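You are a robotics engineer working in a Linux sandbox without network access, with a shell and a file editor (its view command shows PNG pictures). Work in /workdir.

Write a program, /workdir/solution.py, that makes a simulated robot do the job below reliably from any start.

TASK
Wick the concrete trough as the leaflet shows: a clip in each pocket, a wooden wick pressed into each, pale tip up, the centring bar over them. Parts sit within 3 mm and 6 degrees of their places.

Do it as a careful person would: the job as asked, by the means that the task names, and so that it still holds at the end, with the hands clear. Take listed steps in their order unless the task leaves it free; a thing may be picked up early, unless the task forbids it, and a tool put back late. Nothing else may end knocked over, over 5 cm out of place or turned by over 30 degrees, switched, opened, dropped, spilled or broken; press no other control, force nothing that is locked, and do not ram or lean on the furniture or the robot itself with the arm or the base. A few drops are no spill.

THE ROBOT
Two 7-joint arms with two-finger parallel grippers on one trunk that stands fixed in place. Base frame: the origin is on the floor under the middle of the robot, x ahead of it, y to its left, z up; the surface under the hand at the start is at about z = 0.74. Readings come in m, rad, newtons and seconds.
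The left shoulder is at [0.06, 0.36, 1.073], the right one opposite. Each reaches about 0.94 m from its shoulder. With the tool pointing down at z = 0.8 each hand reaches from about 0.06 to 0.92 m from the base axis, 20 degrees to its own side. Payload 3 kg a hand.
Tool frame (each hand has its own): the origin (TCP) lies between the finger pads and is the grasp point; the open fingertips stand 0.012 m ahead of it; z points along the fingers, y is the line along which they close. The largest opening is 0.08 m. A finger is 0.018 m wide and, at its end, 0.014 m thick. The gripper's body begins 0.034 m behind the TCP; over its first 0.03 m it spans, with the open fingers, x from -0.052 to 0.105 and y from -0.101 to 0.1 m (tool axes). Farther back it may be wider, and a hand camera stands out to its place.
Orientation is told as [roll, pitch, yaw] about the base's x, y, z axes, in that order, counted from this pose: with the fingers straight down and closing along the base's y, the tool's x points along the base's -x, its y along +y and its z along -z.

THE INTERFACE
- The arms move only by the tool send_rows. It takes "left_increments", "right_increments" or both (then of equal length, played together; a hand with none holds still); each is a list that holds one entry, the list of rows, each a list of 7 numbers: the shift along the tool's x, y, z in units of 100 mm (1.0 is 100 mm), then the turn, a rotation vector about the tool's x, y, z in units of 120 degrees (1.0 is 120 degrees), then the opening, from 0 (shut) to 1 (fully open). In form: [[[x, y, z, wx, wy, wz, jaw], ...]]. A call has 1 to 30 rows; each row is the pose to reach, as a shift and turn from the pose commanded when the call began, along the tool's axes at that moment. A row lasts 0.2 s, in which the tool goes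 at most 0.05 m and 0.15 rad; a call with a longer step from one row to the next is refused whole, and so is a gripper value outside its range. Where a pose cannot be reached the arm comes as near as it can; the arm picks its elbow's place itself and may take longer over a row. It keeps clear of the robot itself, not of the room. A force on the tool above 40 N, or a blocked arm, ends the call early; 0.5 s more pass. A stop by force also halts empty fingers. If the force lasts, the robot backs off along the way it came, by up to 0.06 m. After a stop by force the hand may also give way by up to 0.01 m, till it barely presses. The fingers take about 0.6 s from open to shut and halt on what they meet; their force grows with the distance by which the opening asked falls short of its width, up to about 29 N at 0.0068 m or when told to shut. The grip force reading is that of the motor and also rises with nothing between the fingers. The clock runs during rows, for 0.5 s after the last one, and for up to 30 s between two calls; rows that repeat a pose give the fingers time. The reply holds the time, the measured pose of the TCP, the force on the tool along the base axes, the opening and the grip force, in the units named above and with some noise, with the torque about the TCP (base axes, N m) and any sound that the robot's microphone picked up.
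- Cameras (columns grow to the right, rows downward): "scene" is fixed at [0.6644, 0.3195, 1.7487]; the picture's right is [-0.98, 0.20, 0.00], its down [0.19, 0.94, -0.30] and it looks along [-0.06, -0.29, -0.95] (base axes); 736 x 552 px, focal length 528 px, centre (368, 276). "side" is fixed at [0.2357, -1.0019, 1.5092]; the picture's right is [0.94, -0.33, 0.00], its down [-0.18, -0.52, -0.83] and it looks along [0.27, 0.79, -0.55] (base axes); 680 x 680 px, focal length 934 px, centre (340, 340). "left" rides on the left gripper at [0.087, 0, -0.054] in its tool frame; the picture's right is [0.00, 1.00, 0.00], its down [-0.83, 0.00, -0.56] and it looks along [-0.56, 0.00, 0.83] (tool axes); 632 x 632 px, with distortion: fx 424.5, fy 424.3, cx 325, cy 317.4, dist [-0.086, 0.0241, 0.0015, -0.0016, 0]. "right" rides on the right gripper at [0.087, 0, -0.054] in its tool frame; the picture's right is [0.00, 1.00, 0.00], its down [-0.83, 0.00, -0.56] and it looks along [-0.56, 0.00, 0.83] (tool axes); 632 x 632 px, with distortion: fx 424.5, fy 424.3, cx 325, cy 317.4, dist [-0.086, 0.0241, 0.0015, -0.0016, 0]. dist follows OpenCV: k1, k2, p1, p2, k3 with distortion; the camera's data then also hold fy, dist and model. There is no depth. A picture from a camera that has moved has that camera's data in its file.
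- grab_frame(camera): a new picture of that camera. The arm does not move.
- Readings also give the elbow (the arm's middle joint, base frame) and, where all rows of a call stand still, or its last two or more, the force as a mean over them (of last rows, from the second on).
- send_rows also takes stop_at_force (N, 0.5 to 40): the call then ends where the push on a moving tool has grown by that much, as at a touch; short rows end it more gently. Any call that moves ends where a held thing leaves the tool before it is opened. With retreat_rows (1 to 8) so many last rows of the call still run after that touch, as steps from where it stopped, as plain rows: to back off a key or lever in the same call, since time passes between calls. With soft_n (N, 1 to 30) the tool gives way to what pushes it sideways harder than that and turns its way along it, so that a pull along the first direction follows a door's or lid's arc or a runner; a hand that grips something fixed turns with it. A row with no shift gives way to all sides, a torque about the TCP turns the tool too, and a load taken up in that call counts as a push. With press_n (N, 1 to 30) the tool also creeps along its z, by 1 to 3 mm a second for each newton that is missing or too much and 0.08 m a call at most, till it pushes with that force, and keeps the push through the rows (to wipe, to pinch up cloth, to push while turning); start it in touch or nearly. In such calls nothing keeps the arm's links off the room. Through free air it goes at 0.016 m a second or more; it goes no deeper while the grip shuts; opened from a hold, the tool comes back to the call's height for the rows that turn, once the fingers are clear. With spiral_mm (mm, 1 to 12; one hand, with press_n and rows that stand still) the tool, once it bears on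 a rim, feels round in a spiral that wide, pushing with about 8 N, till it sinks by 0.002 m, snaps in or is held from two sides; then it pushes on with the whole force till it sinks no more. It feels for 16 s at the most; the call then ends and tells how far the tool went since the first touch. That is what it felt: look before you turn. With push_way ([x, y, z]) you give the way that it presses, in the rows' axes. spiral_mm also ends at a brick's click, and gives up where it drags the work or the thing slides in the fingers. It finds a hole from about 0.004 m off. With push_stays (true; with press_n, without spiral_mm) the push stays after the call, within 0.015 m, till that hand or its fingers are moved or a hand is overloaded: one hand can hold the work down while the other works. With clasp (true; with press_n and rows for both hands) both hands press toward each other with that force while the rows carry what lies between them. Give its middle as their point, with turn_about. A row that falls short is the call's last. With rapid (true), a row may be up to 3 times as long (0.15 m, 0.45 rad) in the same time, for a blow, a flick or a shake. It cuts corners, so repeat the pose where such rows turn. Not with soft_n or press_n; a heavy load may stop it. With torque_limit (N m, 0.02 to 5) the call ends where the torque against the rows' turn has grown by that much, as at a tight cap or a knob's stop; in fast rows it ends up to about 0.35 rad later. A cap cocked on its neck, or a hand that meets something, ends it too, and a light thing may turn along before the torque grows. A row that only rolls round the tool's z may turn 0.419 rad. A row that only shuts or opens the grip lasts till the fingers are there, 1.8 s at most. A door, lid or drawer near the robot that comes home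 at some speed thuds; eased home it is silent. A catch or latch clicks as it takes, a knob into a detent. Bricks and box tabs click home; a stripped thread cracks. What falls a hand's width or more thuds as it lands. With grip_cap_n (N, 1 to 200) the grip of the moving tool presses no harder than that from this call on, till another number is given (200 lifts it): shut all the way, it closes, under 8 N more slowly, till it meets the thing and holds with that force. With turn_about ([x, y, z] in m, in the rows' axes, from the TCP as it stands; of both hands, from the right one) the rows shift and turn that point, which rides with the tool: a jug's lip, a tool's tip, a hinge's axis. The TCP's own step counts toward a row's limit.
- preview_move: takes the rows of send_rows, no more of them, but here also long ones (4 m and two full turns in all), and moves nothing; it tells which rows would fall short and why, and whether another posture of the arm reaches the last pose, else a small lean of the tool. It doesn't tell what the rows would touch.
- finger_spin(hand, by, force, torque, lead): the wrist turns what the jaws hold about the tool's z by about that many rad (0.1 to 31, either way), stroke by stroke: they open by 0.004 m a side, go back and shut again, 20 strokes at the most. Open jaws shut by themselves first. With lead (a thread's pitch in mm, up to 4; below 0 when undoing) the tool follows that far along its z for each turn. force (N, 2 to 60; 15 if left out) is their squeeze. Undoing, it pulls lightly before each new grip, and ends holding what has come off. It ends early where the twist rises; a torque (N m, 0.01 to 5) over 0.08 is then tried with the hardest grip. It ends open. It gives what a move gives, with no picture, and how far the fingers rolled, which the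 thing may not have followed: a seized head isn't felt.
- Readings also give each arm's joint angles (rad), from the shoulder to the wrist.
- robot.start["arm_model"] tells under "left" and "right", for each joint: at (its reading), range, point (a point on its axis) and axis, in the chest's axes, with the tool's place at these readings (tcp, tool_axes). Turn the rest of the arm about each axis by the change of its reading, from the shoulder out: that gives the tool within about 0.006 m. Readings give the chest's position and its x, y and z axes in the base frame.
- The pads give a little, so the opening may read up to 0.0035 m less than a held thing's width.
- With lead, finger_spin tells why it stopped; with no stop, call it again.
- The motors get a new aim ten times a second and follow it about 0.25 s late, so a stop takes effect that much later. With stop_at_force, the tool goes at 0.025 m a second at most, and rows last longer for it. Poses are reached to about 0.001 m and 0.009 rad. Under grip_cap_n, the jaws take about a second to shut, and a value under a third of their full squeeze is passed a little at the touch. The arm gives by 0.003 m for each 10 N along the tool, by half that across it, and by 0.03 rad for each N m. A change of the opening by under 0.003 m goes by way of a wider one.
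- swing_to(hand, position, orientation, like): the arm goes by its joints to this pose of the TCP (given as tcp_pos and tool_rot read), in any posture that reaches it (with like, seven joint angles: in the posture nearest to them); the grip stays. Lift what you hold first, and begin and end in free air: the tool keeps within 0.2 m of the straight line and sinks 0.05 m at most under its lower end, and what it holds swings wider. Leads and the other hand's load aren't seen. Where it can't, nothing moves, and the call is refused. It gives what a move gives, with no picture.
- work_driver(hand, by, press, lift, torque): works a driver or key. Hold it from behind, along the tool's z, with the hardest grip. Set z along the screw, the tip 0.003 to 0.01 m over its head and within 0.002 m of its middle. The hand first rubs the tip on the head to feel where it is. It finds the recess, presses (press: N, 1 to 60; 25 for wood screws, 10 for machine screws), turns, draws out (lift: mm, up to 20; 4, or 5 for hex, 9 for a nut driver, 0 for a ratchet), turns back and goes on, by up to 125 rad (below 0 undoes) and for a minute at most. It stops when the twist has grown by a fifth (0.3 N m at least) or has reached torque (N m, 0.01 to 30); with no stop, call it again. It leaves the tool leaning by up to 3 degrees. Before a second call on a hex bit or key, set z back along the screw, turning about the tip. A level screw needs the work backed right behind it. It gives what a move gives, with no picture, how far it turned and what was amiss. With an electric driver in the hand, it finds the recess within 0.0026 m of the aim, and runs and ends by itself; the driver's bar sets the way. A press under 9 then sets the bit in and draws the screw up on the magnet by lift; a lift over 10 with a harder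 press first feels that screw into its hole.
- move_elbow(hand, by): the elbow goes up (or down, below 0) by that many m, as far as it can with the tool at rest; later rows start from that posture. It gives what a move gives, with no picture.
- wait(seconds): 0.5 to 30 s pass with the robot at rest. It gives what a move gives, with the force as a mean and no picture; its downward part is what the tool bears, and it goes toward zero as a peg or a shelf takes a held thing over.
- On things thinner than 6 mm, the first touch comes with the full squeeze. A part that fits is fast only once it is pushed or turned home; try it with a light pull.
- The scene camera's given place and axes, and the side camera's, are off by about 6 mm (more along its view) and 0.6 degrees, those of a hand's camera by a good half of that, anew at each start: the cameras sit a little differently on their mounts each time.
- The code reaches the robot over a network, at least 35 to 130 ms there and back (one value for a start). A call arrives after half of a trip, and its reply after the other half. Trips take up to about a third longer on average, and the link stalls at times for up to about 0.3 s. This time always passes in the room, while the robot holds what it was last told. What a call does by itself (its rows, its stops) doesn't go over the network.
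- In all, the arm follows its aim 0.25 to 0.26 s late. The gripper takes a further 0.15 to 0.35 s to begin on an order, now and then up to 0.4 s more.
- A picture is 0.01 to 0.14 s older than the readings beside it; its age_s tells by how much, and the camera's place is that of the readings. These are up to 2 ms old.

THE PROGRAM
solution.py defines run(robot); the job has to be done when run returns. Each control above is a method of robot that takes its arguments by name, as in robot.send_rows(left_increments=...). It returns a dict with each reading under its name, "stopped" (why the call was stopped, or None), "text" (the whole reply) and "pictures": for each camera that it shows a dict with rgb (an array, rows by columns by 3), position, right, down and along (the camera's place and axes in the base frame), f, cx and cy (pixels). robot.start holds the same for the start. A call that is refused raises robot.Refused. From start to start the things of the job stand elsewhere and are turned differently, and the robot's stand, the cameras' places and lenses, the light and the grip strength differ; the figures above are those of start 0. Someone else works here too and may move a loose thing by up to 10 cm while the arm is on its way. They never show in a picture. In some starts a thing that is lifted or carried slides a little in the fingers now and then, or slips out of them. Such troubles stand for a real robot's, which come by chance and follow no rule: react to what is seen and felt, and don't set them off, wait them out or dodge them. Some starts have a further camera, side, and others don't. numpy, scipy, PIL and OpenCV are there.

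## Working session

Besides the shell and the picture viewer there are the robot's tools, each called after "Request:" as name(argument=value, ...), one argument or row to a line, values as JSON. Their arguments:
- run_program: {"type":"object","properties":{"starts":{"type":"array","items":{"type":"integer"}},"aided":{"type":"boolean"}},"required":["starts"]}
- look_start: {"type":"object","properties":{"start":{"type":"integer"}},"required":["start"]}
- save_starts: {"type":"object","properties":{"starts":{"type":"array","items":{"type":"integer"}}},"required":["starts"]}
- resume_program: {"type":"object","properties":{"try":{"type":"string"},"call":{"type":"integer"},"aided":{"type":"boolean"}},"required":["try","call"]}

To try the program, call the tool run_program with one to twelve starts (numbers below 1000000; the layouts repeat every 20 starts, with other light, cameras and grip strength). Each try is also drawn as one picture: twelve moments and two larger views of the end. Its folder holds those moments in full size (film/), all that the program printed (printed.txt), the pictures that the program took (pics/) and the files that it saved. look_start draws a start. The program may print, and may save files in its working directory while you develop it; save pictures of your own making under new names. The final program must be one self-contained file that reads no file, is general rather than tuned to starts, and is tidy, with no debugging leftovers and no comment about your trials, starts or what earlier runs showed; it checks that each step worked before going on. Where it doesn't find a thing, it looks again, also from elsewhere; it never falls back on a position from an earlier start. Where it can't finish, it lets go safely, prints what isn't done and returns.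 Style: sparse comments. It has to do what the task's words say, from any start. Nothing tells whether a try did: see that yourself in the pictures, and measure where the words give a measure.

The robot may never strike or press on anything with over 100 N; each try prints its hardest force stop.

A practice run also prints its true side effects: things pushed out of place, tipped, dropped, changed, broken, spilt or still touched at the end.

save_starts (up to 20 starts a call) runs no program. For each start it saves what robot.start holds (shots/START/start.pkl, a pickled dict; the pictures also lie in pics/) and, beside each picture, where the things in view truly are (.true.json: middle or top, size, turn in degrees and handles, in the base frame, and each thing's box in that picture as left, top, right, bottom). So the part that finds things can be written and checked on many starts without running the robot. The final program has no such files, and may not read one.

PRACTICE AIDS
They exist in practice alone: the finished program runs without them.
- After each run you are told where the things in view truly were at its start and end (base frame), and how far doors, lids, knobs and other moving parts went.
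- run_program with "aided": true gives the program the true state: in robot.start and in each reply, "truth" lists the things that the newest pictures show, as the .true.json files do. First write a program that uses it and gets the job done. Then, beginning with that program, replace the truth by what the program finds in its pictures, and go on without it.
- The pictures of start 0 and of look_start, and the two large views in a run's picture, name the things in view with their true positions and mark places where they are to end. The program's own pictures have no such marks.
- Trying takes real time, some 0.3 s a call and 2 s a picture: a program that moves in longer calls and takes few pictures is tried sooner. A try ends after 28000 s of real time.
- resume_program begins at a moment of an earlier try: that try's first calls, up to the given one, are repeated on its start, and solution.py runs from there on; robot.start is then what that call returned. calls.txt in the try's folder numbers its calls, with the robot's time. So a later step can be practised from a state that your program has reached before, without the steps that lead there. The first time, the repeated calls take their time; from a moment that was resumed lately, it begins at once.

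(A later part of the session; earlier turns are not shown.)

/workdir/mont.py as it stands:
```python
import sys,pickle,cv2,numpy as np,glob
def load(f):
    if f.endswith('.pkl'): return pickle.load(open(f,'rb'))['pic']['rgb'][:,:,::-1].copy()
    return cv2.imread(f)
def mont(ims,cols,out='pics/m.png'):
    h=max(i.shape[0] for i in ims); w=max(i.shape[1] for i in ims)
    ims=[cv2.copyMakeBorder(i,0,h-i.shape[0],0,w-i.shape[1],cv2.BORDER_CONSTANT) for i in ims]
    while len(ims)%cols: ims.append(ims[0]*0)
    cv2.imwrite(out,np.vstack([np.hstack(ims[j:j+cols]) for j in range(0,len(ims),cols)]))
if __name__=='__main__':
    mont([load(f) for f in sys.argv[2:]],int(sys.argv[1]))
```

```bash
cd /workdir && sed -n 736,1102p solution.py
```

```text
# ---------------------------------------------------------------- the arms

OPEN = 0.08
RELEASE = 0.008
SWING_HEIGHT = TABLE + 0.24
FULL_SQUEEZE, LIGHT_SQUEEZE = 200, 12
UPPER_ARM, FOREARM, LONGEST_STRETCH = 0.327, 0.393, 0.708


def wrist_bend(wrist, pointing):
    """How much more steeply than the forearm a tool points. Near 0 the wrist is straight and may flip over."""
    span, out = norm(wrist), norm(wrist[:2])
    corner = np.arccos(min((span ** 2 + FOREARM ** 2 - UPPER_ARM ** 2) / (2 * span * FOREARM), 1))
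    forearm = np.arctan2(-wrist[2], out) + corner + 12 * DEG
    return np.arctan2(-pointing[2], pointing[:2] @ wrist[:2] / out) - forearm


class Arm:
    """One hand. Its pose is kept in the frame of its camera's places, which is steadier than the readings."""

    def __init__(self, robot, side):
        self.robot, self.side = robot, side
        self.sign = 1 if side == 'left' else -1
        self.shoulder = np.add(robot.start['chest position'], robot.start['arm_model'][side]['point'][0])
        self.mount, self.calibrated, self.mat_tint = np.eye(4), False, None
        self.offset, self.twist = np.zeros(3), np.eye(4)
        self.reply = robot.start
        self.opening = OPEN
        self.load, self.grasp, self.in_hand = None, None, None
        self.mat_tint = self.adopt(robot.start['pictures'][side]).mat_tint
        self.aim = self.tool
        self.rest = tool_pose((0.4, self.sign * 0.62, 1.1), -self.sign * 0.7)

    @property
    def width(self):
        return self.reply[self.side + '_grip_width']

    @property
    def busy(self):
        return distance(self.tool, self.rest) > 0.05

    @property
    def joints(self):
        return self.reply[self.side + '_joint angles']

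    @property
    def flipped(self):
        return abs(self.joints[4]) > (np.pi / 2 if self.joints[5] < -0.2 else 2.7)

    @property
    def reading(self):
        turn = Rotation.from_euler('xyz', self.reply[self.side + '_tool_rot']).as_matrix()
        return pose(self.reply[self.side + '_tcp_pos'], turn) @ TOOL_DOWN

    @property
    def tool(self):
        return shifted(self.reading, self.offset) @ self.twist

    @property
    def held(self):
        return self.tool @ self.in_hand

    def solid(self, tool):
        hand = hand_solid(tool, max(self.opening, self.width))
        return hand + self.load.solid.at(tool @ self.in_hand) if self.load else hand

    def wrist(self, tool):
        """The bulk of the wrist, which stands off the tool's axis towards the shoulder."""
        back = tool[:3, 3] - 0.207 * tool[:3, 2]
        off = unit(np.cross(tool[:3, 2], np.cross(self.shoulder - back, tool[:3, 2])))
        axes = np.column_stack([off, np.cross(tool[:3, 2], off), tool[:3, 2]])
        return box(50, 60, 50).at(pose(back + 0.088 * off, axes))

    def adopt(self, picture):
        view = View(picture, self)
        self.offset = view.tool[:3, 3] - self.reading[:3, 3]
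        self.twist = pose(turn=(inv(self.reading) @ view.tool)[:3, :3])
        return view

    def look(self):
        return self.adopt(self.robot.grab_frame(camera=self.side)['pictures'][self.side])

    def yaw(self, tool):
        """The tool's yaw, unwound to the range of the wrist."""
        return wrap(yaw_and_tilt(tool)[0], self.easy_yaw(tool[:3, 3]))

    def easy_yaw(self, position):
        return heading(position - self.shoulder) - self.sign * 45 * DEG

    def strain(self, tool):
        """How awkward a pose is for the arm; infinite where it is out of reach."""
        back = tool[:3, 3] - 0.207 * tool[:3, 2] - self.shoulder
        along = back @ tool[:3, 2]
        stretch = np.hypot(along, norm(back - along * tool[:3, 2]) - 0.088)
        wound = abs(self.yaw(tool) - self.easy_yaw(tool[:3, 3]))
        if not 0.24 < stretch < LONGEST_STRETCH or wound > 150 * DEG:
            return np.inf
        return ((max(0, stretch - 0.66, 0.3 - stretch) / 0.03) ** 2 + (wound / (110 * DEG)) ** 4
                + (max(0, 0.3 - wrist_bend(back, tool[:3, 2])) / 0.2) ** 2)

    def between(self, a, b, step, turn):
        """Poses from a to b, turning the way that the wrist allows."""
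        first, last = (np.r_[p[:3, 3], self.yaw(p), yaw_and_tilt(p)[1]] for p in (a, b))
        change = last - first
        count = int(max(norm(change[:3]) / step, (abs(change[3]) + norm(change[4:])) / turn)) + 1
        return [tool_pose(v[:3], v[3], v[4:]) for v in np.linspace(first, last, count + 1)[1:]]

    def rows(self, poses):
        rows, turn = [], np.zeros(3)
        for step in inv(self.aim) @ poses:
            ways = rotvec(step) + np.outer((0, -2 * np.pi), unit(rotvec(step)))
            turn = ways[norm(ways - turn).argmin()]
            rows.append(np.r_[step[:3, 3] * 10, turn / (120 * DEG), self.opening / OPEN].tolist())
        return {self.side + '_increments': [rows]}

    def play(self, poses, **options):
        """Send one call and tell whether the hand got to its end."""
        self.reply = self.robot.send_rows(**self.rows(poses), **options)
        arrived = (not self.reply['stopped'] and distance(self.tool, poses[-1]) < 0.013
                   and norm(rotvec(inv(poses[-1]) @ self.tool)) < 0.08)
        self.aim = poses[-1] if arrived and 'out of reach' not in self.reply['text'] else self.tool
        if self.load and (self.width < self.grasp.width / 2 or 'held thing left' in (self.reply['stopped'] or '')):
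            name, self.load = self.load.name, None
            raise Slip(f'the {name} slipped out of the fingers')
        return arrived

    def follow(self, waypoints):
        step, turn = (0.035, 0.13) if self.load else (0.042, 0.135)
        poses = [p for a, b in zip([self.aim] + waypoints, waypoints) if not np.allclose(a, b)
                 for p in self.between(a, b, step, turn) + [b]] + waypoints[-1:]
        for chunk in np.array_split(np.array(poses), (len(poses) - 1) // 22 + 1):
            if not self.play(chunk):
                raise Setback(f'the {self.side} arm was stopped') if self.reply['stopped'] else Cramp(self)

    def unwind(self):
        """Long moves twist the upper arm and slanted ones can flip the wrist. Undo that high above the table."""
        if not self.flipped and abs(self.joints[2]) < (1.1 if self.busy else 0.35):
            return
        tool, out = self.aim, (self.aim[:3, 3] - self.shoulder) * (1, 1, 0)
        high = pose(self.shoulder + unit(out) * min(norm(out), 0.58) + 0.03 * UP, tool[:3, :3])
        slanted = tool_pose(high[:3, 3], self.yaw(tool), 0.8 * np.cross(unit(out), UP))
        angles = Rotation.from_matrix((high @ inv(TOOL_DOWN))[:3, :3]).as_euler('xyz')
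        plain = np.array([-self.sign * heading(out), 0, 0, 2.1, 0, 1.1, self.sign * (self.yaw(tool) - heading(out))])
        with suppress(Cramp):
            self.follow([slanted if self.flipped else high])
        if self.tool[2, 3] > SWING_HEIGHT:
            with suppress(self.robot.Refused):
                self.reply = self.robot.swing_to(hand=self.side, position=high[:3, 3].tolist(),
                                                 orientation=angles.tolist(), like=plain.tolist())
                self.aim = self.tool
        self.follow([tool])

    def can_reach(self, waypoints):
        """Ask the robot whether the arm can go through these poses."""
        poses = [p for a, b in zip([self.aim] + waypoints, waypoints) for p in self.between(a, b, 0.3, 0.7)]
        try:
            text = self.robot.preview_move(**self.rows(poses))['text']
        except self.robot.Refused:
            return False
        return 'short' not in text

    def set_jaws(self, opening, squeeze=FULL_SQUEEZE):
        self.opening = opening
        for _ in range(3):
            before = self.width
            self.play([self.aim] * 3, grip_cap_n=squeeze)
            if abs(self.width - (opening or before)) < (1.5 if opening else 0.5) * MM:
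                break

    def let_go(self):
        self.load = None
        self.set_jaws(min(self.width + RELEASE, OPEN), self.grasp.squeeze)

    def feel(self, goal, force, step=0.005):
        """Go straight towards a pose and tell whether a push of that force ended the move."""
        poses = self.between(self.aim, goal, max(step, distance(self.aim, goal) / 27), 0.1) + [goal]
        return not self.play(poses, stop_at_force=force)

    def feel_round(self):
        """Bear down and circle until the load drops in."""
        self.play([self.aim] * 2, press_n=5, spiral_mm=3, push_way=(-self.aim[2, :3]).tolist())
        self.aim = self.tool

    def wipe(self, shift):
        """Slide sideways while bearing down lightly."""
        poses = [self.aim] * 4 + self.between(self.aim, shifted(self.aim, shift), max(2 * MM, norm(shift) / 20), 0.1)
        self.play(poses, press_n=5, push_way=(-self.aim[2, :3]).tolist())
        self.aim = self.tool

    def ease_to(self, goal, force=5, step=0.005):
        """A short move near things. Slow moves end close to their aim, so they also show where that really is."""
        for _ in range(3):
            if self.feel(goal, force, step):
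                raise Setback(f'the {self.side} hand touched something on its way')
            error = (self.tool - self.aim)[:3, 3]
            near = norm(error) < 2.2 * MM
            self.aim = shifted(self.aim, error * (0.25 if near else 0.9))
            if near:
                break


# ---------------------------------------------------------------- the bench

TRAVEL_HEIGHT, CLIP_TRAVEL_HEIGHT = TABLE + 0.092, TABLE + 0.064
TABLE_TOP = box(2000, 2000, (-100, 0)).at(on_table(0, 0))


class Bench:
    """What is known to stand where. Fitted parts are kept in the trough's frame, by shape and pocket."""

    def __init__(self):
        self.places = {}
        self.moved = set()
        self.stores = Boxes()
        self.loose = []
        self.stock = set(PLACES)
        self.fitted = {}

    def parts(self, apart_from=None, place=None):
        found = list(self.places.items())
        found += [(shape, self.places[TROUGH] @ at) for (shape, _), at in self.fitted.items()]
        if BLOCK in self.places:
            found += [(WICK, block_seat(self.places[BLOCK], k)) for k in self.stock]
        return [(shape, at) for shape, at in found if shape is not apart_from or distance(at, place) > 0.014]

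    def solid(self, apart_from=None, place=None):
        """The table and all that is on it, apart from the given shape at the given place."""
        loose = [box(14, 14, (0, CLIP_TOP)).at(pose(point)) for shape, point in self.loose if shape is CLIP
                 and (place is None or norm((point - apply(place, apart_from.middle))[:2]) > 0.018)]
        parts = [shape.solid.at(at) for shape, at in self.parts(apart_from, place)]
        return union([TABLE_TOP, self.stores, *loose, *parts])

    def cover(self, apart_from=None, place=None):
        """What may hide a thing in a picture."""
        return union(shape.solid.at(at).grown(-0.3 * MM) for shape, at in self.parts(apart_from, place))

    def missing(self, shape):
        return [k for k in ([0] if shape is BAR else PLACES) if (shape, k) not in self.fitted]

    def misfits(self, within, degrees):
        """The wicks, or the bar, that sit farther than that from their seats."""
        def off(shape, k, at):
            points = shape.middle * np.array([[1], [2]])
            return (norm(apply(at, points) - apply(seat(shape, k), points)).max() > within
                    or norm(rotvec(at)) > degrees * DEG)

        return [(shape, k) for (shape, k), at in self.fitted.items() if shape is not CLIP and off(shape, k, at)]

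    def target(self, shape, k):
        """Where to aim a part: at its seat, or for the bar along the line of the wicks' tips."""
        place = self.places[TROUGH] @ seat(shape, k)
        if shape is not BAR:
            return place
        x, y, _ = np.transpose([apply(self.fitted[WICK, n], WICK_TOP * MM * UP) for n in PLACES])
        slope = (y[2] - y[0]) / (x[2] - x[0])
        return place @ pose((0, (y - slope * x)[:2].mean(), 0), (0, 0, slope))

    def seat_under(self, shape, place):
        """The number of the open seat that a part has fallen into, if any."""
        room = {CLIP: (2, 2, 2.8), WICK: (6, 3, 12), BAR: (4, 3, 11)}[shape]
        for k in self.missing(shape):
            off = nearest_way(inv(self.places[TROUGH] @ seat(shape, k)) @ place, np.eye(4))
            if (np.abs(off[:3, 3]) / MM < room).all() and norm(rotvec(off)) < (14 if shape is WICK else 6) * DEG:
                return k
        return None

    def notice(self, view):
        """Note the large things that have gone from their places, and the small ones lying about."""
        spread = np.array(list(product(np.linspace(-1, 1, 13), SIDES, [0])))
        for shape, place in self.places.items():
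            points = spread * np.maximum(shape.patch.halves[0] - 0.014, 0.006)
            seen = view.colour_at(apply(place @ shape.patch.frames[0], points))
            if (seen == MAT).sum() > max(4, 0.15 * (seen != UNSEEN).sum()):
                self.moved.add(shape)
        clear = view.camera[2, 3] > TABLE + 0.14 and not self.moved and not len(view.load.halves)
        found = list(islands(view, (self.cover() + self.stores).grown(0.005))) if clear else []
        around = lattice(0.008, 0.008, [0.005])
        self.loose = found + [(shape, point) for shape, point in self.loose
                              if (view.colour_at(point + around) != MAT).mean() > 0.2
                              and all(norm(point - new) > 0.02 for _, new in found)]

    def forget_loose(self, point):
        self.loose = [(shape, spot) for shape, spot in self.loose if norm((spot - point)[:2]) > 0.02]

    def find(self, shape, views, centre, span):
        """A part that lies anyhow about a point, on the table or on other things, or None."""
        cover = self.cover()
        known = union(other.solid.at(at) for other, at in self.parts() if other.colour == shape.colour
                      and other not in (TROUGH, LEAFLET) or shape is BAR and other is LEAFLET).grown(MM)
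        if shape is not CLIP:
            return find_fallen(shape, views, centre, span, cover, known.grown(0.003) + self.stores)
        levels = np.array([0, FLOOR, BAR_TOP, BLOCK_TOP, RIM]) * MM
        ground = (lattice(span, 0.004, levels) + (*centre[:2], TABLE)).reshape(-1, 3)
        ground = ground[(cover + TABLE_TOP).contain(ground - 0.003 * UP) & ~known.grown(0.005).contain(ground)
                        & ~(cover + self.stores).grown(0.004).contain(ground + 0.009 * UP)]
        cover += known
        points = list(busy_points(views, ground, cover, known)) if len(ground) else []
        return find_clip(views, sorted(points, key=lambda point: point[2] < TABLE + MM), cover)

    def free_spots(self, near):
        """Bare places of the table that both arms reach."""
        things, column = self.solid().taller_than(TABLE + MM), box(1, 1, (0, 300))
        points = (lattice(0.24, 0.04, [TABLE]) + (0.6, 0, 0))[:8].reshape(-1, 3)
        merit = np.array([min(column.at(pose(point)).gap(things), 0.09) for point in points])
        merit -= 0.1 * norm(points - near)
        for _ in range(3):
            best = points[merit.argmax()]
            yield best
            merit[norm(points - best) < 0.11] = -np.inf

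    def raised(self, arm, tool, extra=0.0):
        height = CLIP_TRAVEL_HEIGHT if arm.load is CLIP else TRAVEL_HEIGHT
        return shifted(tool, UP * max(0, height + extra - arm.solid(tool).lowest()))

    def routes(self, arm, goal):
        """Ways up, turned, across and down that keep clear of everything known."""
        things = self.solid()
        tall = self.stores + union(shape.solid.at(at) for shape, at in self.parts() if shape is LEAFLET)

        def room(tool):
            hand = arm.solid(tool) + arm.wrist(tool)
            return min(hand.gap(tall), 2 * hand.gap(things)) if np.isfinite(arm.strain(tool)) else -np.inf

        def drawn_in(tool, by):
            return shifted(tool, by * unit((arm.shoulder - tool[:3, 3]) * (1, 1, 0)))

        start, end = self.raised(arm, arm.aim), self.raised(arm, goal)
        needed = min(0.02, max(room(start) - 0.002, 0.002), max(room(end) - 0.002, 0.002))
        for extra, pull, share in product((0, 0.07, 0.2), (0, 0.06, 0.15), (0, 0.5, 1)):
            a, b = (drawn_in(self.raised(arm, tool, extra), pull) for tool in (start, end))
            height = max(a[2, 3], b[2, 3]) if arm.load else 0
            turning = np.maximum(a[:3, 3] + share * (b[:3, 3] - a[:3, 3]), (-np.inf, -np.inf, height))
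            middle = [pose(turning, a[:3, :3]), pose(turning, b[:3, :3])] if arm.load or share else []
            way = [start, a, *middle, b, end]
            if all(room(p) > needed for u, v in zip(way, way[1:]) if not np.allclose(u, v)
                   for p in arm.between(u, v, 0.03, 0.2)):
                yield way + [goal]

    def move(self, arm, goals):
        """Take a hand to the first of the goals that there is a way to."""
        for goal in islice(goals, 6):
            for way in islice(self.routes(arm, goal), 5):
                if arm.can_reach(way):
                    arm.follow(way)
                    return arm.unwind()
        raise Cramp(arm)

    def vantages(self, arm, point, away, yaws=None, nod=0.0):
        """Poses near one of those yaws, the easiest first, that show a point from about that far away."""
        outward = unit(np.cross(point - arm.shoulder, UP))
        asides = (-0.48, 0.48) if arm.load is BAR else [0]
        turns = product(np.arange(-np.pi, np.pi, 0.3), [0]) if yaws is None else product(yaws, (0, -0.4, 0.4, -1, 1))
        options = []
        for (yaw, swerve), slant, extra, aside in product(turns, (0, 0.2, 0.4, 0.6), (0, 0.04, 0.1, 0.2), asides):
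            turn = tool_pose((0, 0, 0), yaw + swerve, slant * outward) @ pose(turn=(0, nod, 0))
            sight = unit(np.array([-np.sin(24 * DEG), aside, np.cos(24 * DEG)]))
            tool = shifted(turn, point - apply(turn, CAMERA[:3, 3] + (away + extra) * sight))
            effort = arm.strain(tool) + 0.3 * abs(arm.yaw(tool) - arm.yaw(arm.tool)) + distance(tool, arm.tool)
            options.append((effort + 3 * slant + 20 * extra + 6 * abs(swerve), tool))
        things = self.solid()
        for _, tool in sorted(options, key=lambda option: option[0]):
            tool = self.raised(arm, tool)
            if np.isfinite(arm.strain(tool)) and arm.solid(tool).gap(things) > 0.012:
                yield tool


# ---------------------------------------------------------------- grasps
```

```bash
cd /workdir && sed -n 1382,1911p solution.py
```

```text
# ---------------------------------------------------------------- the job

# Per part, in mm: how far it sinks from where it first meets its seat, how far short of home it counts as
# having entered, and the offsets to try.
Fitting = namedtuple('Fitting', 'depth entered offsets')
FITTING = {
    CLIP: Fitting(FLOOR - POCKET_FLOOR, 9, [(0, 0), (0, 0), (1.5, 0), (-1.5, 0)]),
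    WICK: Fitting(CLIP_TOP - CLIP_BASE, 13, [(0, 0), (0, 1.5), (0, -1.5), (0, 3), (0, -3)]),
    BAR: Fitting(SEAT_HEIGHT[WICK] + WICK_TOP - RIM, 25,
                 [(0, 0), (0, 0), (0, 0.8), (0, -0.8), (1.5, 0), (-1.5, 0), (0, 1.6), (0, -1.6)]),
}
# x, y and yaw of the left hand for looking over the table; the right hand mirrors them.
OUTLOOKS = [(0.4, 0.2, 0), (0.66, 0.3, -0.6), (0.66, 0.36, 0.5), (0.7, 0.56, 0)]
FURTHER_OUTLOOKS = [(0.55, 0.05, -1.2), (0.6, 0.1, 0.3), (0.45, 0.4, 0.6)]
TOUCH, PRESS = 3, 10
MOST_STEPS, MOST_SETBACKS = 90, 25


class Job:
    def __init__(self, robot):
        self.robot = robot
        self.arms = [Arm(robot, 'right'), Arm(robot, 'left')]
        self.bench = Bench()
        self.planner = Planner(self.bench, self.arms)
        self.outlooks = OUTLOOKS
        self.surveyed, self.checked = False, True
        self.astray, self.trail = False, []
        self.attempt, self.cramped = None, []
        self.reseated = []

    # moving and looking

    def go(self, arm, goals, opening=OPEN):
        """Move one hand while the other is out of the way; an empty one takes that opening once it is clear."""
        self.planner.make_way(arm)
        if not arm.load and opening != arm.opening:
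            if distance(arm.aim, self.bench.raised(arm, arm.aim)) > 0.005:
                arm.follow([self.bench.raised(arm, arm.aim)])
            arm.set_jaws(opening)
        self.bench.move(arm, goals)

    def look(self, arm):
        view = arm.look()
        self.bench.notice(view)
        for shape in self.bench.moved:
            raise Setback(f'the {shape.name} is not where it was')
        return view

    def look_at(self, arm, point, away, yaws=None):
        self.go(arm, self.bench.vantages(arm, point, away, yaws))
        return self.look(arm)

    def look_around(self, point, away, again=False):
        """Three views of a point, aslant to the trough; again, from other sides."""
        arm = self.nearest_arm(point)
        if again:
            yaws = [[arm.easy_yaw(point) + turn] for turn in (-1.8, 0, 1.8)]
        else:
            along = heading(self.bench.places[TROUGH][:3, 0])
            yaws = [[along + turn, along + turn + np.pi] for turn in (0.6, 1.57, 2.5)]
        return [self.look_at(arm, point, away, choice) for choice in yaws]

    def nearest_arm(self, point):
        return min(self.arms, key=lambda arm: norm(point - arm.shoulder) - 0.15 * arm.busy)

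    def middle_of(self, shape):
        return apply(self.bench.places[shape], shape.middle)

    def measure(self, shape, views):
        bench = self.bench
        guess = levelled(bench.places[shape])
        cover = bench.cover(shape, guess)
        place = fit(shape, guess, views, cover=cover)
        if support(shape, place, views, cover, 1.5) < 0.7:
            place = match(shape, turned(guess, 3, 1), views, 0.012, 0.002, cover=cover)
        if support(shape, place, views, cover, 1.5) < 0.45:
            bench.moved.add(shape)
            raise Setback(f'the {shape.name} is not where it was')
        bench.places[shape] = place
        return place

    def measure_sides(self, view):
        """Under the bar only the long walls of the trough show."""
        bench = self.bench
        place = fit(TROUGH_SIDES, bench.places[TROUGH], [view], slack(0.01, 5, 0.3, 0.1, 0.05, 2), (8, 5, 3, 2, 2))
        if support(TROUGH_SIDES, place, [view], within=1.5) < 0.5:
            bench.moved.add(TROUGH)
            raise Setback('the trough is not where it was')
        bench.places[TROUGH] = place

    def measure_load(self, arm, view):
        """Find the part in the fingers, where it may have slid or turned."""
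        def slid(xs, zs, turns):
            return [view.tool @ pose((x * MM, 0, z * MM), (0, turn * DEG, 0)) @ arm.in_hand
                    for x, z, turn in product(xs, zs, turns)]

        shape, reaches = arm.load, (4, 3, 2, 2)
        if shape is CLIP:
            shape, guesses, freedom = HELD_CLIP, slid(range(-4, 5), (-2, 0, 2, 4), [0]), slack(2, 0.5, 1, 1, 1, 1)
        elif shape is BAR:
            guesses, freedom = slid((-4, 0, 4), [0], (-4, 0, 4)), slack(3, 1, 3, 0.3, 3, 2)
            reaches = (12, 8, 5, 3, 2, 2)
        elif arm.grasp.width > 0.01:
            guesses, freedom = slid([0], [0], range(-16, 17, 2)), slack(0.5, 1, 1, 3, 2, 1)
        else:
            guesses, freedom = slid([0], [0], [0]), slack(0.5, 0.5, 0.3, 0.5, 0.3, 0.3)
        view.load, cover = Boxes(), self.bench.cover()
        place = best_fit(shape, guesses, [view], freedom, cover, reaches)
        if support(shape, place, [view], cover, least=0.4) > 0.45:
            arm.in_hand = inv(view.tool) @ place

    # finding the large things

    def survey(self):
        """Look over the whole table; from the second time on, from more sides."""
        bench, views = self.bench, []
        for arm in self.arms:
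            outlooks = [tool_pose((x, arm.sign * y, 1.15), arm.sign * yaw) for x, y, yaw in self.outlooks]
            for tool in outlooks + [arm.rest]:
                self.go(arm, [tool, arm.rest])
                views.append(arm.look())
        self.outlooks = OUTLOOKS + FURTHER_OUTLOOKS
        for shapes in ([LEAFLET, TROUGH], [LEAFLET, TROUGH, BLOCK]):
            for shape in shapes:
                place = find_large(shape, views)
                if place is None:
                    raise Setback(f'the {shape.name} was not found')
                bench.places[shape] = nearest_way(levelled(place), bench.places.get(shape, place))
            for arm in self.arms:
                if not arm.calibrated:
                    self.calibrate(arm)
        bench.places.pop(BAR, None)
        bar = find_large(BAR, views) if bench.missing(BAR) and all(arm.load is not BAR for arm in self.arms) else None
        if bar is not None:
            bench.places[BAR] = levelled(bar)
        bench.stores = find_stores(views, bench.cover().grown(0.008)).grown(0.008)
        bench.moved.clear()
        for view in views:
            bench.notice(view)
        self.surveyed = True

    def calibrate(self, arm):
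        trough, middle = self.bench.places[TROUGH], self.middle_of(TROUGH)
        views, places, freedom = [], [], slack(20, 20, 6, 0.5, 0.5, 5)
        for away, yaw, nod in ((0.26, -1.2, 0), (0.2, -0.5, -0.25), (0.33, 0, 0), (0.24, 0.2, 0.25), (0.22, 1, 0)):
            self.go(arm, self.bench.vantages(arm, middle, away, [heading(middle - arm.shoulder) + arm.sign * yaw], nod))
            views.append(arm.look())
            place = match(TROUGH, turned(trough, 3, 1.5), views[-1:], 0.024, 0.002, freedom, heights=(-0.007, 0, 0.007))
            slid = [place @ pose((x * MM, 0, 0)) for x in range(-9, 10, 3)]
            places.append(best_fit(TROUGH, slid, views[-1:], freedom))
            if support(TROUGH, places[-1], views[-1:]) < 0.7:
                raise Setback('the trough is not where it was')
        self.bench.places[TROUGH] = trough = calibrate_mount(arm, TROUGH, views, places)
        arm.calibrated = all(support(TROUGH, trough, [view], within=1.5) > 0.65 for view in views)
        if not arm.calibrated:
            arm.mount = np.eye(4)
            raise Setback('the views of the trough disagree')

    def seek(self, shape):
        """Find a large thing again that has been moved."""
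        bench, point = self.bench, self.middle_of(shape)
        arm = next((arm for arm in self.arms if arm.load), None) or self.nearest_arm(point)
        for away in (0.32, 0.45):
            self.go(arm, bench.vantages(arm, point, away))
            view = arm.look()
            place = find_large(shape, [view])
            if place is not None:
                bench.places[shape] = nearest_way(levelled(place), bench.places[shape])
                bench.moved.discard(shape)
                bench.notice(view)
                return
        self.surveyed = False

    # fetching parts

    def fetch(self, shape):
        bench = self.bench
        loose = [point for kind, point in bench.loose if kind is shape]
        if self.astray:
            self.search(shape, self.trail + loose)
        elif shape is CLIP and loose:
            self.fetch_clip(loose)
        elif shape is WICK and bench.stock:
            self.fetch_from_block()
        elif shape is BAR and BAR in bench.places:
            point = self.middle_of(BAR)
            self.collect(BAR, self.measure(BAR, [self.look_at(self.nearest_arm(point), point, 0.24)]))
        else:
            self.search(shape, loose + self.trail + [self.middle_of(s) for s in bench.places if s is not LEAFLET])

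    def fetch_clip(self, points):
        """The clip next to the leaflet goes first: it is the hardest to get at and needs the choice of pockets."""
        bench = self.bench
        points = sorted(points, key=lambda p: norm(p - self.middle_of(TROUGH)))[:len(bench.missing(CLIP))]
        point = max(points, key=lambda p: p @ bench.places[LEAFLET][:3, 1])
        self.astray, self.trail = True, [point]
        place = find_clip(self.look_around(point, 0.19), [point], bench.cover())
        if place is None:
            bench.forget_loose(point)
            raise Setback('the clip is not where it was')
        self.collect(CLIP, place)

    def fetch_from_block(self):
        bench = self.bench
        point, along = apply(bench.places[BLOCK], (0, 0, 0.04)), heading(bench.places[BLOCK][:3, 0])
        views = [self.look_at(self.nearest_arm(point), point, 0.2, [along + side * np.pi / 2 for side in SIDES])]
        block = self.measure(BLOCK, views)
        bench.stock = {k for k in bench.stock
                       if find_standing(WICK, block_seat(block, k), views, BLOCK.solid.at(block)) is not None}
        if not bench.stock:
            raise Setback('no wick shows in the block')
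        plan = self.planner.to_seat(WICK, [block_seat(block, k) for k in bench.stock], WORKING_GRASPS[WICK])
        plan = plan or self.planner.aside(WICK, block_seat(block, min(bench.stock)))
        if not plan:
            raise Setback('no hand reaches the wicks')
        k = min(bench.stock, key=lambda k: distance(block_seat(block, k), plan.place))
        self.take(WICK, plan, lambda view, _: block_seat(self.measure(BLOCK, [view]), k))
        bench.stock.discard(k)
        self.lift(plan.arm)

    def search(self, shape, points):
        """Look for a part about those points, at first from near, then from higher up and from other sides."""
        bench, near = self.bench, 0.3 if shape is BAR else 0.22
        points = [point for i, point in enumerate(points) if all(norm((point - p)[:2]) > 0.06 for p in points[:i])]
        for again, point in product((False, True), points):
            point = np.r_[point[:2], TABLE + 0.02]
            views = self.look_around(point, 0.3 if again else near, again)
            place = bench.find(shape, views, point, 0.2 if again or shape is not CLIP else 0.105)
            if place is not None and (again or norm((apply(place, shape.middle) - point)[:2]) > 0.05):
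                point = apply(place, shape.middle)
                views = self.look_around(point, near, again)
                place = bench.find(shape, views, point, 0.2 if shape is BAR else 0.06)
            if place is None:
                continue
            self.astray, self.trail = True, [apply(place, shape.middle)] + self.trail
            k = bench.seat_under(shape, place)
            if k is not None:
                bench.fitted[shape, k] = nearest_way(inv(self.measure(TROUGH, views)) @ place, np.eye(4))
                self.astray, self.checked = False, False
            elif shape is BAR and lean(place) < 3 * DEG and place[2, 3] < TABLE + 0.003:
                bench.places[BAR], self.astray = levelled(place), False
            else:
                self.collect(shape, place)
            return
        self.astray, self.surveyed = False, False
        raise Setback(f'the {shape.name} was not found')

    def collect(self, shape, place):
        """Pick up a part for its seat, or else to put it where it can be gripped for that."""
        cover = self.bench.cover(shape, place)

        def locate(view, guess):
            found = match(shape, [guess], [view], 0.004, 0.001, slack(1, 1, 1, 0.3, 0.3, 1), cover)
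            if support(shape, found, [view], cover) > 0.4:
                return found
            if (view.colour_at(apply(guess, (shape.edges[:, :3] + shape.middle) / 2)) == MAT).mean() > 0.3:
                raise Setback(f'the {shape.name} is not where it was')
            return guess

        plan = self.checked and self.planner.to_seat(shape, [place], WORKING_GRASPS[shape])
        plan = plan or self.planner.aside(shape, place)
        if not plan:
            return self.drag(shape, place)
        self.take(shape, plan, locate)
        self.bench.places.pop(shape, None)
        self.bench.forget_loose(apply(place, shape.middle))
        self.lift(plan.arm)

    def drag(self, shape, place):
        found = self.planner.drag(shape, place)
        if not found:
            raise Setback(f'the fingers cannot get at the {shape.name}')
        arm, tool, shift = found
        self.attempt = arm, tool
        self.go(arm, [self.bench.raised(arm, tool)], 0)
        arm.feel(shifted(tool, 0.005 * UP), TOUCH)
        if arm.feel(shifted(tool, -0.02 * UP), TOUCH, 1.2 * MM):
            arm.wipe(shift)
        self.lift(arm)

    def take(self, shape, plan, locate):
        """Grip a part; locate(view, guess) gives its place in a new picture."""
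        arm, grasp, place, _ = plan
        tool = pick_pose(place, grasp)
        self.attempt = arm, tool
        up = unit(UP - tool[2, 1] * tool[:3, 1])
        self.go(arm, [self.bench.raised(arm, shifted(tool, 0.05 * up))], grasp.opening)
        for height, step in ((0.035 if shape is WICK else 0.022, 0.005), (0, 0.003)):
            place = locate(self.look(arm), place)
            tool = pick_pose(place, grasp)
            arm.ease_to(shifted(tool, height * up), step=step)
        if grasp.skims:
            arm.feel(shifted(tool, -8 * MM * up), TOUCH, 0.5 * MM)
        self.grip(arm, shape, grasp, tool)

    def grip(self, arm, shape, grasp, tool):
        in_hand = shifted(inv(grasp.hold), (inv(arm.tool) @ tool)[:3, 3] * (1, 0, 1))
        arm.set_jaws(0, grasp.squeeze)
        if arm.width < grasp.width / 2 or abs(arm.width - grasp.width) > 3 * MM and not grasp.rough:
            arm.set_jaws(grasp.opening)
            raise Setback(f'the {shape.name} was not gripped')
        arm.load, arm.grasp, arm.in_hand = shape, grasp, nearest_way(in_hand, TOOL_DOWN)
        self.astray, self.trail, self.attempt = False, [apply(arm.held, shape.middle)], None

    def lift(self, arm):
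        arm.ease_to(shifted(arm.aim, 0.025 * UP), PRESS)

    # putting parts down

    def deliver(self, arm):
        shape, held = arm.load, arm.grasp._replace(hold=inv(arm.in_hand))
        plan = self.planner.to_seat(shape, [arm.held], [held])
        if plan:
            return self.insert(arm, plan.goal)
        plan = not (held.works and arm.busy) and self.planner.aside(shape, arm.held, held)
        if not plan and arm.busy:
            raise Cramp(arm)
        if plan and plan.goal[2, 3] > TRAVEL_HEIGHT:
            self.hand_over(arm, plan.goal)
        else:
            self.put_down(arm, plan)

    def put_down(self, arm, plan=None):
        """Lower the load until it touches the table: as planned, or else on any bare place."""
        bench = self.bench
        if plan:
            tool = plan.goal @ plan.grasp.hold
            self.planner.failed.append((arm, tool))
            self.go(arm, [bench.raised(arm, tool)])
            self.look(arm)
        else:
            tools = [tool_pose(spot, arm.easy_yaw(spot)) for spot in bench.free_spots(arm.tool[:3, 3])]
            self.go(arm, [bench.raised(arm, tool) for tool in tools + [arm.aim]])
        tool = shifted(arm.aim, (TABLE - arm.solid(arm.aim).lowest()) * UP)
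        if not arm.feel(shifted(tool, 0.015 * UP), TOUCH, 0.003):
            arm.feel(shifted(tool, -0.002 * UP), TOUCH, 1.2 * MM)
        self.astray, self.trail = True, [apply(arm.held, arm.load.middle)]
        arm.let_go()
        self.lift(arm)

    def hand_over(self, giver, goal):
        """Pass a part to the other hand, which grips it from nearer its top."""
        shape, arm, tool = giver.load, self.planner.other(giver), goal @ inv(giver.in_hand)
        grasp = min(takings(shape, giver.grasp._replace(hold=inv(giver.in_hand))),
                    key=lambda grasp: self.planner.taking(arm, shape, goal, grasp))
        self.attempt = giver, tool
        self.go(giver, [tool])
        clear, views = goal @ grasp.hold @ pose(-0.14 * UP), []
        self.bench.move(arm, [clear])
        giver.grasp = giver.grasp._replace(rights=False)
        try:
            arm.opening = OPEN
            for roll in (-0.8, 0.8, 0):
                arm.follow([clear @ pose((0.08 if shape is WICK else 0.04) * UP, roll * UP)])
                views.append(arm.look())
            giver.play([giver.aim])
            cover = hand_solid(giver.tool, giver.width)
            pivots = [giver.tool @ pose(turn=(0, turn * DEG, 0)) @ giver.in_hand @ pose(turn=roll * DEG * UP)
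                      for turn, roll in product(range(-21, 22, 3), (-12, 0, 12))]
            place = match(shape, pivots, views, 0.008, 0.002, ANYHOW, cover, 10, np.arange(-4, 5) * 0.002)
            if support(shape, place, views, cover) < 0.45:
                raise Setback(f'the {shape.name} does not show in the fingers')
            arm.set_jaws(grasp.opening)
            for back, step in ((0.035, 0.005), (0, 0.003)):
                arm.ease_to(place @ grasp.hold @ pose(-back * UP), step=step)
            self.grip(arm, shape, grasp._replace(rights=not grasp.works), place @ grasp.hold)
            giver.let_go()
            giver.ease_to(giver.aim @ pose(-0.035 * UP), PRESS)
        finally:
            arm.follow([arm.aim @ pose(-0.06 * UP), clear])
        arm.unwind()

    def insert(self, arm, goal):
        bench, shape, fitting = self.bench, arm.load, FITTING[arm.load]
        k = min(bench.missing(shape), key=lambda k: distance(bench.target(shape, k), goal))
        above = (fitting.depth + 8) * MM * UP

        def home(offset=(0, 0)):
            return nearest_way(bench.target(shape, k), goal) @ pose(np.array([*offset, 0]) * MM) @ inv(arm.in_hand)

        def sight():
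            view = self.look(arm)
            if shape is BAR:
                self.measure_sides(view)
            else:
                self.measure(TROUGH, [view])
            self.measure_load(arm, view)

        self.attempt = arm, home()
        if shape is BAR:
            self.measure(TROUGH, [self.look_at(arm, self.middle_of(TROUGH), 0.2, [arm.yaw(home())])])
        self.go(arm, [bench.raised(arm, home())])
        sight()
        arm.ease_to(shifted(home(), above))
        for offset in fitting.offsets:
            sight()
            tool = home(offset)
            arm.ease_to(shifted(tool, above))
            arm.feel(shifted(tool, -4 * MM * UP), TOUCH, 1.2 * MM)
            if (arm.tool - tool)[2, 3] < fitting.entered * MM and self.press_home(arm, tool, k):
                return
            arm.ease_to(shifted(tool, above), PRESS)
        arm.grasp, self.checked = arm.grasp._replace(works=False), not bench.fitted
        raise Setback(f'the {shape.name} does not go in')

    def press_home(self, arm, tool, k):
        """Press an entered part down and leave it there. A wick stays in any case, since its clip now grips it."""
        shape = arm.load
        if shape is WICK:
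            arm.feel(shifted(tool, -6 * MM * UP), PRESS, 0.8 * MM)
        elif (arm.tool - tool)[2, 3] > 2 * MM:
            arm.feel_round()
            if (arm.tool - tool)[2, 3] > 2 * MM:
                return False
        self.bench.fitted[shape, k] = seat(shape, k)
        self.checked, self.attempt = False, None
        arm.let_go()
        self.lift(arm)
        return True

    def reseat(self, shape, k):
        """Grip a part that sits askew, straighten it and press it home. A wick beside its clip is lifted out."""
        bench, at = self.bench, self.bench.fitted[shape, k]
        self.reseated.append((shape, k))
        plan = self.planner.to_seat(shape, [bench.places[TROUGH] @ at], WORKING_GRASPS[shape], [k])
        if plan:
            arm = plan.arm
            self.take(shape, plan, lambda view, _: self.measure(TROUGH, [view]) @ at if shape is WICK else plan.place)
            del bench.fitted[shape, k]
            if shape is WICK and abs(apply(at, 0.01 * UP)[1]) > 2.5 * MM:
                return self.lift(arm)
            tool = nearest_way(bench.places[TROUGH] @ seat(shape, k), arm.held) @ inv(arm.in_hand)
            arm.feel(shifted(tool, max((arm.tool - tool)[2, 3], MM) * UP), PRESS, 0.5 * MM)
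            self.press_home(arm, tool, k)

    def inspect(self):
        """Measure what stands in the trough; a part that shows from no side counts as lost."""
        bench, unseen = self.bench, list(self.bench.fitted)
        for again in (False, True):
            views = self.look_around(apply(bench.places[TROUGH], (0, 0, 0.04)), 0.2, again)
            trough = self.measure(TROUGH, views)
            for shape, k in list(unseen):
                place = trough @ bench.fitted[shape, k]
                found = place if shape is CLIP and (WICK, k) in bench.fitted else \
                    find_standing(shape, place, views, bench.cover(shape, place))
                if found is not None:
                    unseen.remove((shape, k))
                    bench.fitted[shape, k] = seat(shape, k) if shape is CLIP else inv(trough) @ found
            if not unseen:
                break
        self.checked = True
        for part in unseen:
            del bench.fitted[part]
            self.astray, self.trail, self.checked = True, [self.middle_of(TROUGH)], part[0] is not WICK

    # the course of the job

    def step(self):
        """Do what is due next; tell whether there was anything."""
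        bench = self.bench
        loaded = [arm for arm in self.arms if arm.load]
        flipped = [arm for arm in self.arms if arm.flipped]
        wanted = [shape for shape in (CLIP, WICK, BAR) if bench.missing(shape)]
        askew = [part for part in bench.misfits(2.2 * MM, 3.5) if self.reseated.count(part) < 3]
        if flipped:
            flipped[0].unwind()
        elif self.cramped:
            arm = self.cramped.pop()
            self.go(arm, [arm.rest])
        elif not self.surveyed:
            self.survey()
        elif bench.moved:
            self.seek(next(iter(bench.moved)))
        elif loaded:
            self.deliver(loaded[0])
        elif self.astray and wanted == [BAR]:
            self.fetch(BAR)
        elif not self.checked:
            self.inspect()
        elif askew:
            self.reseat(*askew[-1])
        elif wanted and bench.missing(BAR):
            self.fetch(wanted[0])
        else:
            return False
        return True

    def work(self):
        setbacks = 0
        for _ in range(MOST_STEPS):
            self.attempt = None
            try:
                if setbacks >= MOST_SETBACKS or not self.step():
                    return
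            except (Setback, self.robot.Refused, ValueError) as setback:
                print(f'Setback: {setback}.')
                setbacks += 1
                if isinstance(setback, Cramp):
                    self.cramped.append(setback.arm)
                if isinstance(setback, Slip):
                    hand = max(self.arms, key=lambda arm: distance(arm.tool, arm.rest)).tool[:3, 3]
                    self.astray, self.trail = True, [*np.linspace(hand, self.trail[0], 4), self.middle_of(TROUGH)]
                    self.checked = self.checked and bool(self.bench.missing(WICK))
                elif self.attempt:
                    self.planner.failed.append(self.attempt)

    def withdraw(self):
        """Set down what is still held and take both hands clear."""
        for arm in sorted(self.arms, key=lambda arm: -distance(arm.tool, arm.rest)):
            for _ in range(3):
                with suppress(Setback, self.robot.Refused):
                    if arm.load:
                        self.put_down(arm)
                    self.go(arm, [arm.rest])
                    break

    def report(self):
        bench = self.bench
        undone = [f'{len(bench.missing(shape))} x {shape.name} not in place' for shape in (CLIP, WICK, BAR)
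                  if bench.missing(shape)] + [f'a {shape.name} sits askew' for shape, _ in bench.misfits(3 * MM, 6)]
        if not self.checked:
            undone.append('the last part is not checked')
        print('Not done: ' + ', '.join(undone) + '.' if undone else 'The trough is wicked.')


def run(robot):
    job = Job(robot)
    job.work()
    job.withdraw()
    job.report()
```

```bash
cd /workdir && awk '{printf "%s:%s:%s ", $1,$2,substr($4,1,4)} NR%12==0{print ""}' runs/038_start218/calls.txt | sed -n 6,30p; ls runs/038_start218/pics | head -200 | tr '\n' ' '; cat g8.py
```

```text
61:71.0:send 62:71.1:grab 63:71.9:prev 64:73.4:send 65:73.5:grab 66:74.5:prev 67:76.9:send 68:76.9:grab 69:84.8:prev 70:88.7:send 71:88.8:grab 72:89.2:prev 
73:91.8:send 74:91.9:grab 75:92.3:prev 76:94.7:send 77:94.8:grab 78:98.6:prev 79:100.6:send 80:100.7:prev 81:102.7:send 82:102.8:grab 83:106.2:send 84:106.3:grab 
85:108.9:send 86:110.5:send 87:111.7:send 88:113.7:send 89:113.8:prev 90:114.0:prev 91:117.5:send 92:121.1:send 93:121.2:grab 94:124.5:send 95:124.6:grab 96:126.0:send 
97:129.5:send 98:130.9:send 99:132.9:send 100:134.3:send 101:136.2:send 102:136.5:prev 103:138.8:send 104:138.9:grab 105:139.2:prev 106:141.8:send 107:141.9:grab 108:142.2:prev 
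109:146.6:send 110:146.7:grab 111:148.3:prev 112:151.2:send 113:151.3:grab 114:151.7:prev 115:154.3:send 116:154.3:grab 117:154.7:prev 118:157.1:send 119:157.2:grab 120:160.6:prev 
121:162.5:send 122:162.6:prev 123:165.0:send 124:165.1:grab 125:168.5:send 126:168.6:grab 127:171.2:send 128:172.7:send 129:173.9:send 130:175.9:send 131:176.0:prev 132:176.2:prev 
133:179.3:send 134:180.4:send 135:182.3:send 136:182.6:prev 137:184.3:send 138:184.4:grab 139:184.8:prev 140:187.4:send 141:187.4:grab 142:187.8:prev 143:190.2:send 144:190.2:grab 
145:216.6:prev 146:218.6:send 147:218.8:prev 148:223.2:send 149:223.2:grab 150:226.9:send 151:226.9:grab 152:229.5:send 153:230.9:send 154:232.1:send 155:234.1:send 156:238.7:prev 
157:238.8:prev 158:243.0:send 159:243.1:grab 160:247.3:send 161:251.0:send 162:252.6:send 163:254.6:send 164:255.9:send 165:257.9:send 166:258.1:prev 167:260.5:send 168:260.6:grab 
169:261.0:prev 170:263.6:send 171:263.7:grab 172:264.0:prev 173:266.4:send 174:266.5:grab 175:276.3:prev 176:280.3:send 177:280.3:grab 178:280.7:prev 179:283.2:send 180:283.3:grab 
181:283.7:prev 182:288.1:send 183:288.2:grab 184:291.4:prev 185:293.4:send 186:293.6:prev 187:298.3:send 188:298.4:grab 189:301.8:send 190:301.9:grab 191:304.5:send 192:306.1:send 
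193:307.2:send 194:309.2:send 195:309.3:prev 196:309.5:prev 197:312.8:send 198:316.0:send 199:316.1:grab 200:319.2:send 201:319.3:grab 202:320.7:send 203:323.2:send 204:331.3:send 
205:332.7:send 206:334.7:send 207:336.1:send 208:338.1:send 209:338.3:prev 210:340.7:send 211:340.8:grab 212:341.1:prev 213:343.6:send 214:343.7:grab 215:344.0:prev 216:348.4:send 
217:348.4:grab 218:350.6:prev 219:353.6:send 220:353.6:grab 221:354.0:prev 222:356.6:send 223:356.6:grab 224:356.9:prev 225:359.3:send 226:359.4:grab 227:362.7:prev 228:362.9:prev 
229:365.2:send 230:365.4:prev 231:369.6:send 232:369.7:grab 233:373.5:send 234:373.5:grab 235:376.1:send 236:377.5:send 237:378.7:send 238:380.6:send 239:380.9:prev 240:381.1:prev 
241:384.4:send 242:387.8:send 243:387.9:grab 244:392.1:send 245:395.8:send 246:397.5:send 247:399.5:send 248:400.9:send 249:402.9:send 250:403.1:prev 251:405.7:send 252:405.8:grab 
253:406.1:prev 254:408.6:send 255:408.7:grab 256:409.0:prev 257:411.4:send 258:411.5:grab 259:414.9:prev 260:417.0:send 261:417.1:prev 262:421.5:send 263:421.6:grab 264:425.0:send 
265:425.1:grab 266:427.6:send 267:429.2:send 268:430.4:send 269:432.3:send 270:432.4:prev 271:432.6:prev 272:436.1:send 273:436.2:grab 274:439.2:send 275:439.3:grab 276:440.6:send 
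277:443.0:send 278:445.9:send 279:447.3:send 280:449.2:send 281:450.6:send 282:452.6:send 283:452.8:prev 284:455.2:send 285:455.3:grab 286:455.5:prev 287:458.1:send 288:458.2:grab 
289:458.5:prev 290:462.9:send 291:463.0:grab 292:465.6:prev 293:469.8:send 294:471.0:send 295:472.5:swin 296:473.6:send 297:473.9:prev 298:477.3:send 299:477.4:grab 300:478.1:prev 
301:478.2:prev 302:478.3:prev 303:478.5:prev 304:478.6:prev 305:478.8:prev 306:482.1:send 307:482.2:prev 308:484.1:send 309:484.3:prev 310:487.3:send 311:490.3:send 312:490.4:grab 
313:491.8:send 314:492.8:send 315:492.9:grab 316:496.1:send 317:497.6:send 318:498.8:send 319:500.8:send 320:500.9:prev 321:501.1:prev 322:504.4:send 323:507.4:send 324:507.4:grab 
325:510.6:send 326:510.6:grab 327:511.7:send 328:516.9:send 329:519.5:send 330:521.1:send 331:523.1:send 332:524.3:send 333:526.1:send 334:526.2:prev 335:529.5:send 336:529.6:grab 
337:529.8:prev 338:532.4:send 339:532.5:grab 340:532.8:prev 341:537.2:send 342:537.3:grab 343:540.0:prev 344:544.3:send 345:544.5:prev 346:547.9:send 347:548.0:grab 348:548.6:prev 
349:548.7:prev 350:548.8:prev 351:550.6:send 352:550.8:prev 353:554.5:send 354:554.5:grab 355:556.2:send 356:557.2:send 357:557.2:grab 358:560.5:send 359:561.9:send 360:563.1:send 
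000_left.json 000_left.png 000_right.json 000_right.png 000_scene.json 000_scene.png 000_side.json 000_side.png 003_right.json 003_right.png 006_right.json 006_right.png 010_right.json 010_right.png 013_right.json 013_right.png 020_right.json 020_right.png 024_left.json 024_left.png 027_left.json 027_left.png 031_left.json 031_left.png 034_left.json 034_left.png 038_left.json 038_left.png 042_right.json 042_right.png 045_right.json 045_right.png 049_right.json 049_right.png 052_right.json 052_right.png 056_right.json 056_right.png 066_left.json 066_left.png 069_left.json 069_left.png 073_left.json 073_left.png 076_left.json 076_left.png 080_left.json 080_left.png 084_left.json 084_left.png 088_left.json 088_left.png 091_left.json 091_left.png 097_left.json 097_left.png 100_left.json 100_left.png 111_left.json 111_left.png 113_left.json 113_left.png 124_left.json 124_left.png 127_left.json 127_left.png 131_left.json 131_left.png 134_left.json 134_left.png 137_left.json 137_left.png 141_left.json 141_left.png 147_left.json 147_left.png 149_left.json 149_left.png 163_left.json 163_left.png 166_left.json 166_left.png 170_left.json 170_left.png 176_left.json 176_left.png 178_left.json 178_left.png 188_left.json 188_left.png 198_left.json 198_left.png 201_left.json 201_left.png 204_left.json 204_left.png 208_left.json 208_left.png 211_left.json 211_left.png 214_left.json 214_left.png 220_left.json 220_left.png 222_left.json 222_left.png 232_left.json 232_left.png 234_left.json 234_left.png 245_left.json 245_left.png 248_left.json 248_left.png 251_left.json 251_left.png 255_left.json 255_left.png 258_left.json 258_left.png 261_left.json 261_left.png 268_left.json 268_left.png 270_left.json 270_left.png 279_left.json 279_left.png 289_left.json 289_left.png 292_left.json 292_left.png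 295_left.json 295_left.png 301_left.json 301_left.png 303_left.json 303_left.png 311_left.json 311_left.png 314_left.json 314_left.png 324_left.json 324_left.png 327_left.json 327_left.png 331_left.json 331_left.png 339_right.json 339_right.png 353_left.json 353_left.png 356_left.json 356_left.png 365_left.json 365_left.png 367_left.json 367_left.png 378_left.json 378_left.png 381_left.json 381_left.png 384_left.json 384_left.png 390_right.json 390_right.png 397_right.json 397_right.png 400_right.json 400_right.png 408_right.json 408_right.png 412_right.json 412_right.png 422_right.json 422_right.png 425_right.json 425_right.png 428_right.json 428_right.png 432_right.json 432_right.png 435_right.json 435_right.png 438_right.json 438_right.png 441_right.json 441_right.png 444_right.json 444_right.png 447_right.json 447_right.png 453_right.json 453_right.png 455_right.json 455_right.png 463_right.json 463_right.png 465_right.json 465_right.png # g8.py size run:start:idx ...  raw pictures
import pickle,sys,cv2,numpy as np
from mont import mont
ims=[];sz=int(sys.argv[1])
for a in sys.argv[3:]:
    r,s,I=a.split(':'); L=pickle.load(open(f'runs/{r}_start{s}/log.pkl','rb'))
    for i in I.split(','):
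        im=cv2.resize(cv2.convertScaleAbs(np.asarray(L[int(i)]['pic']['rgb'])[:,:,::-1],alpha=1.2),(sz,sz),interpolation=cv2.INTER_AREA); cv2.putText(im,f"{s}:{i} {L[int(i)]['tag']}",(2,14),0,.5,(0,255,255)); ims.append(im)
mont(ims,int(sys.argv[2]))
```

```bash
cd /workdir && cat > solution.py <<'E'
def run(robot):
    print(robot.start['stopped'])
    print(robot.start['text'][:1200])
E
```

```text
(no output)
```

Request:
resume_program(
  try="038_start218",
  call=133,
)

```text
start 218: the program ran to its end; ended at 179 s after 0 calls; force stops 0; side effects: none; picture: runs/039_start218/film.png
truly, at the start (base frame, m): concrete trough middle [0.726, 0.08, 0.763], turned 71.0 degrees; wick clip middle [0.725, 0.282, 0.751], turned 3.0 degrees; wick clip middle [0.651, 0.278, 0.751], turned 161.0 degrees; wick clip middle [0.597, 0.148, 0.751], turned 178.0 degrees; centring bar middle [0.48, 0.032, 0.748], turned 90.0 degrees; wooden wick middle [0.658, -0.201, 0.781], turned -81.0 degrees; wooden wick middle [0.666, -0.251, 0.781], turned -81.0 degrees; wooden wick middle [0.674, -0.3, 0.781], turned -81.0 degrees; wick block middle [0.667, -0.251, 0.753], turned -81.0 degrees
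truly, at the end (base frame, m): concrete trough middle [0.726, 0.08, 0.763], turned 71.0 degrees; wick clip middle [0.705, 0.022, 0.758], turned -109.0 degrees; wick clip middle [0.651, 0.251, 0.753], turned -86.0 degrees; wick clip middle [0.597, 0.148, 0.751], turned 178.0 degrees; centring bar middle [0.48, 0.032, 0.748], turned 90.0 degrees; wooden wick middle [0.658, -0.201, 0.781], turned -81.0 degrees; wooden wick middle [0.666, -0.251, 0.781], turned -81.0 degrees; wooden wick middle [0.674, -0.3, 0.781], turned -81.0 degrees; leaflet middle [0.945, 0.047, 0.873], turned -85.0 degrees; wooden lid middle [0.988, 0.47, 0.819], turned -96.0 degrees; candle middle [0.988, 0.47, 0.78], turned -96.0 degrees
None
time_s: 179.3
left_tcp_pos: [0.6523, 0.2786, 0.8241]
left_tool_rot: [-0.003, -0.002, -1.539]
left_force: [-0.6, 0.6, -0.1]
left_wrist_torque: [0.04, 0.02, -0.01]
left_grip_width: 0.0
left_grasp_force: 25.3
left_joint angles: [-0.044, 0.531, 0.178, 2.03, -0.155, 0.595, -1.3]
left_elbow: [0.2891, 0.3569, 1.3034]
right_tcp_pos: [0.3997, -0.6209, 1.1001]
right_tool_rot: [0.001, 0.005, 0.703]
right_force: [0.7, 0.0, -0.3]
right_wrist_torque: [0.0, -0.02, 0.04]
right_grip_width: 0.08
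right_grasp_force: 0.1
right_joint angles: [-0.62, -0.384, -0.031, 2.395, -0.017, 1.131, -1.342]
right_elbow: [0.0271, -0.3395, 1.397]
left joints allow a turn about the tool's z of: [2.793, -4.014]
chest position: [0.0001, -0.0002, 1.0731]
chest axes: [[1.0, 0.0001, 0.0], [-0.0001, 1.0, 0.0002], [0.0, -0.0002, 1.0]]
```

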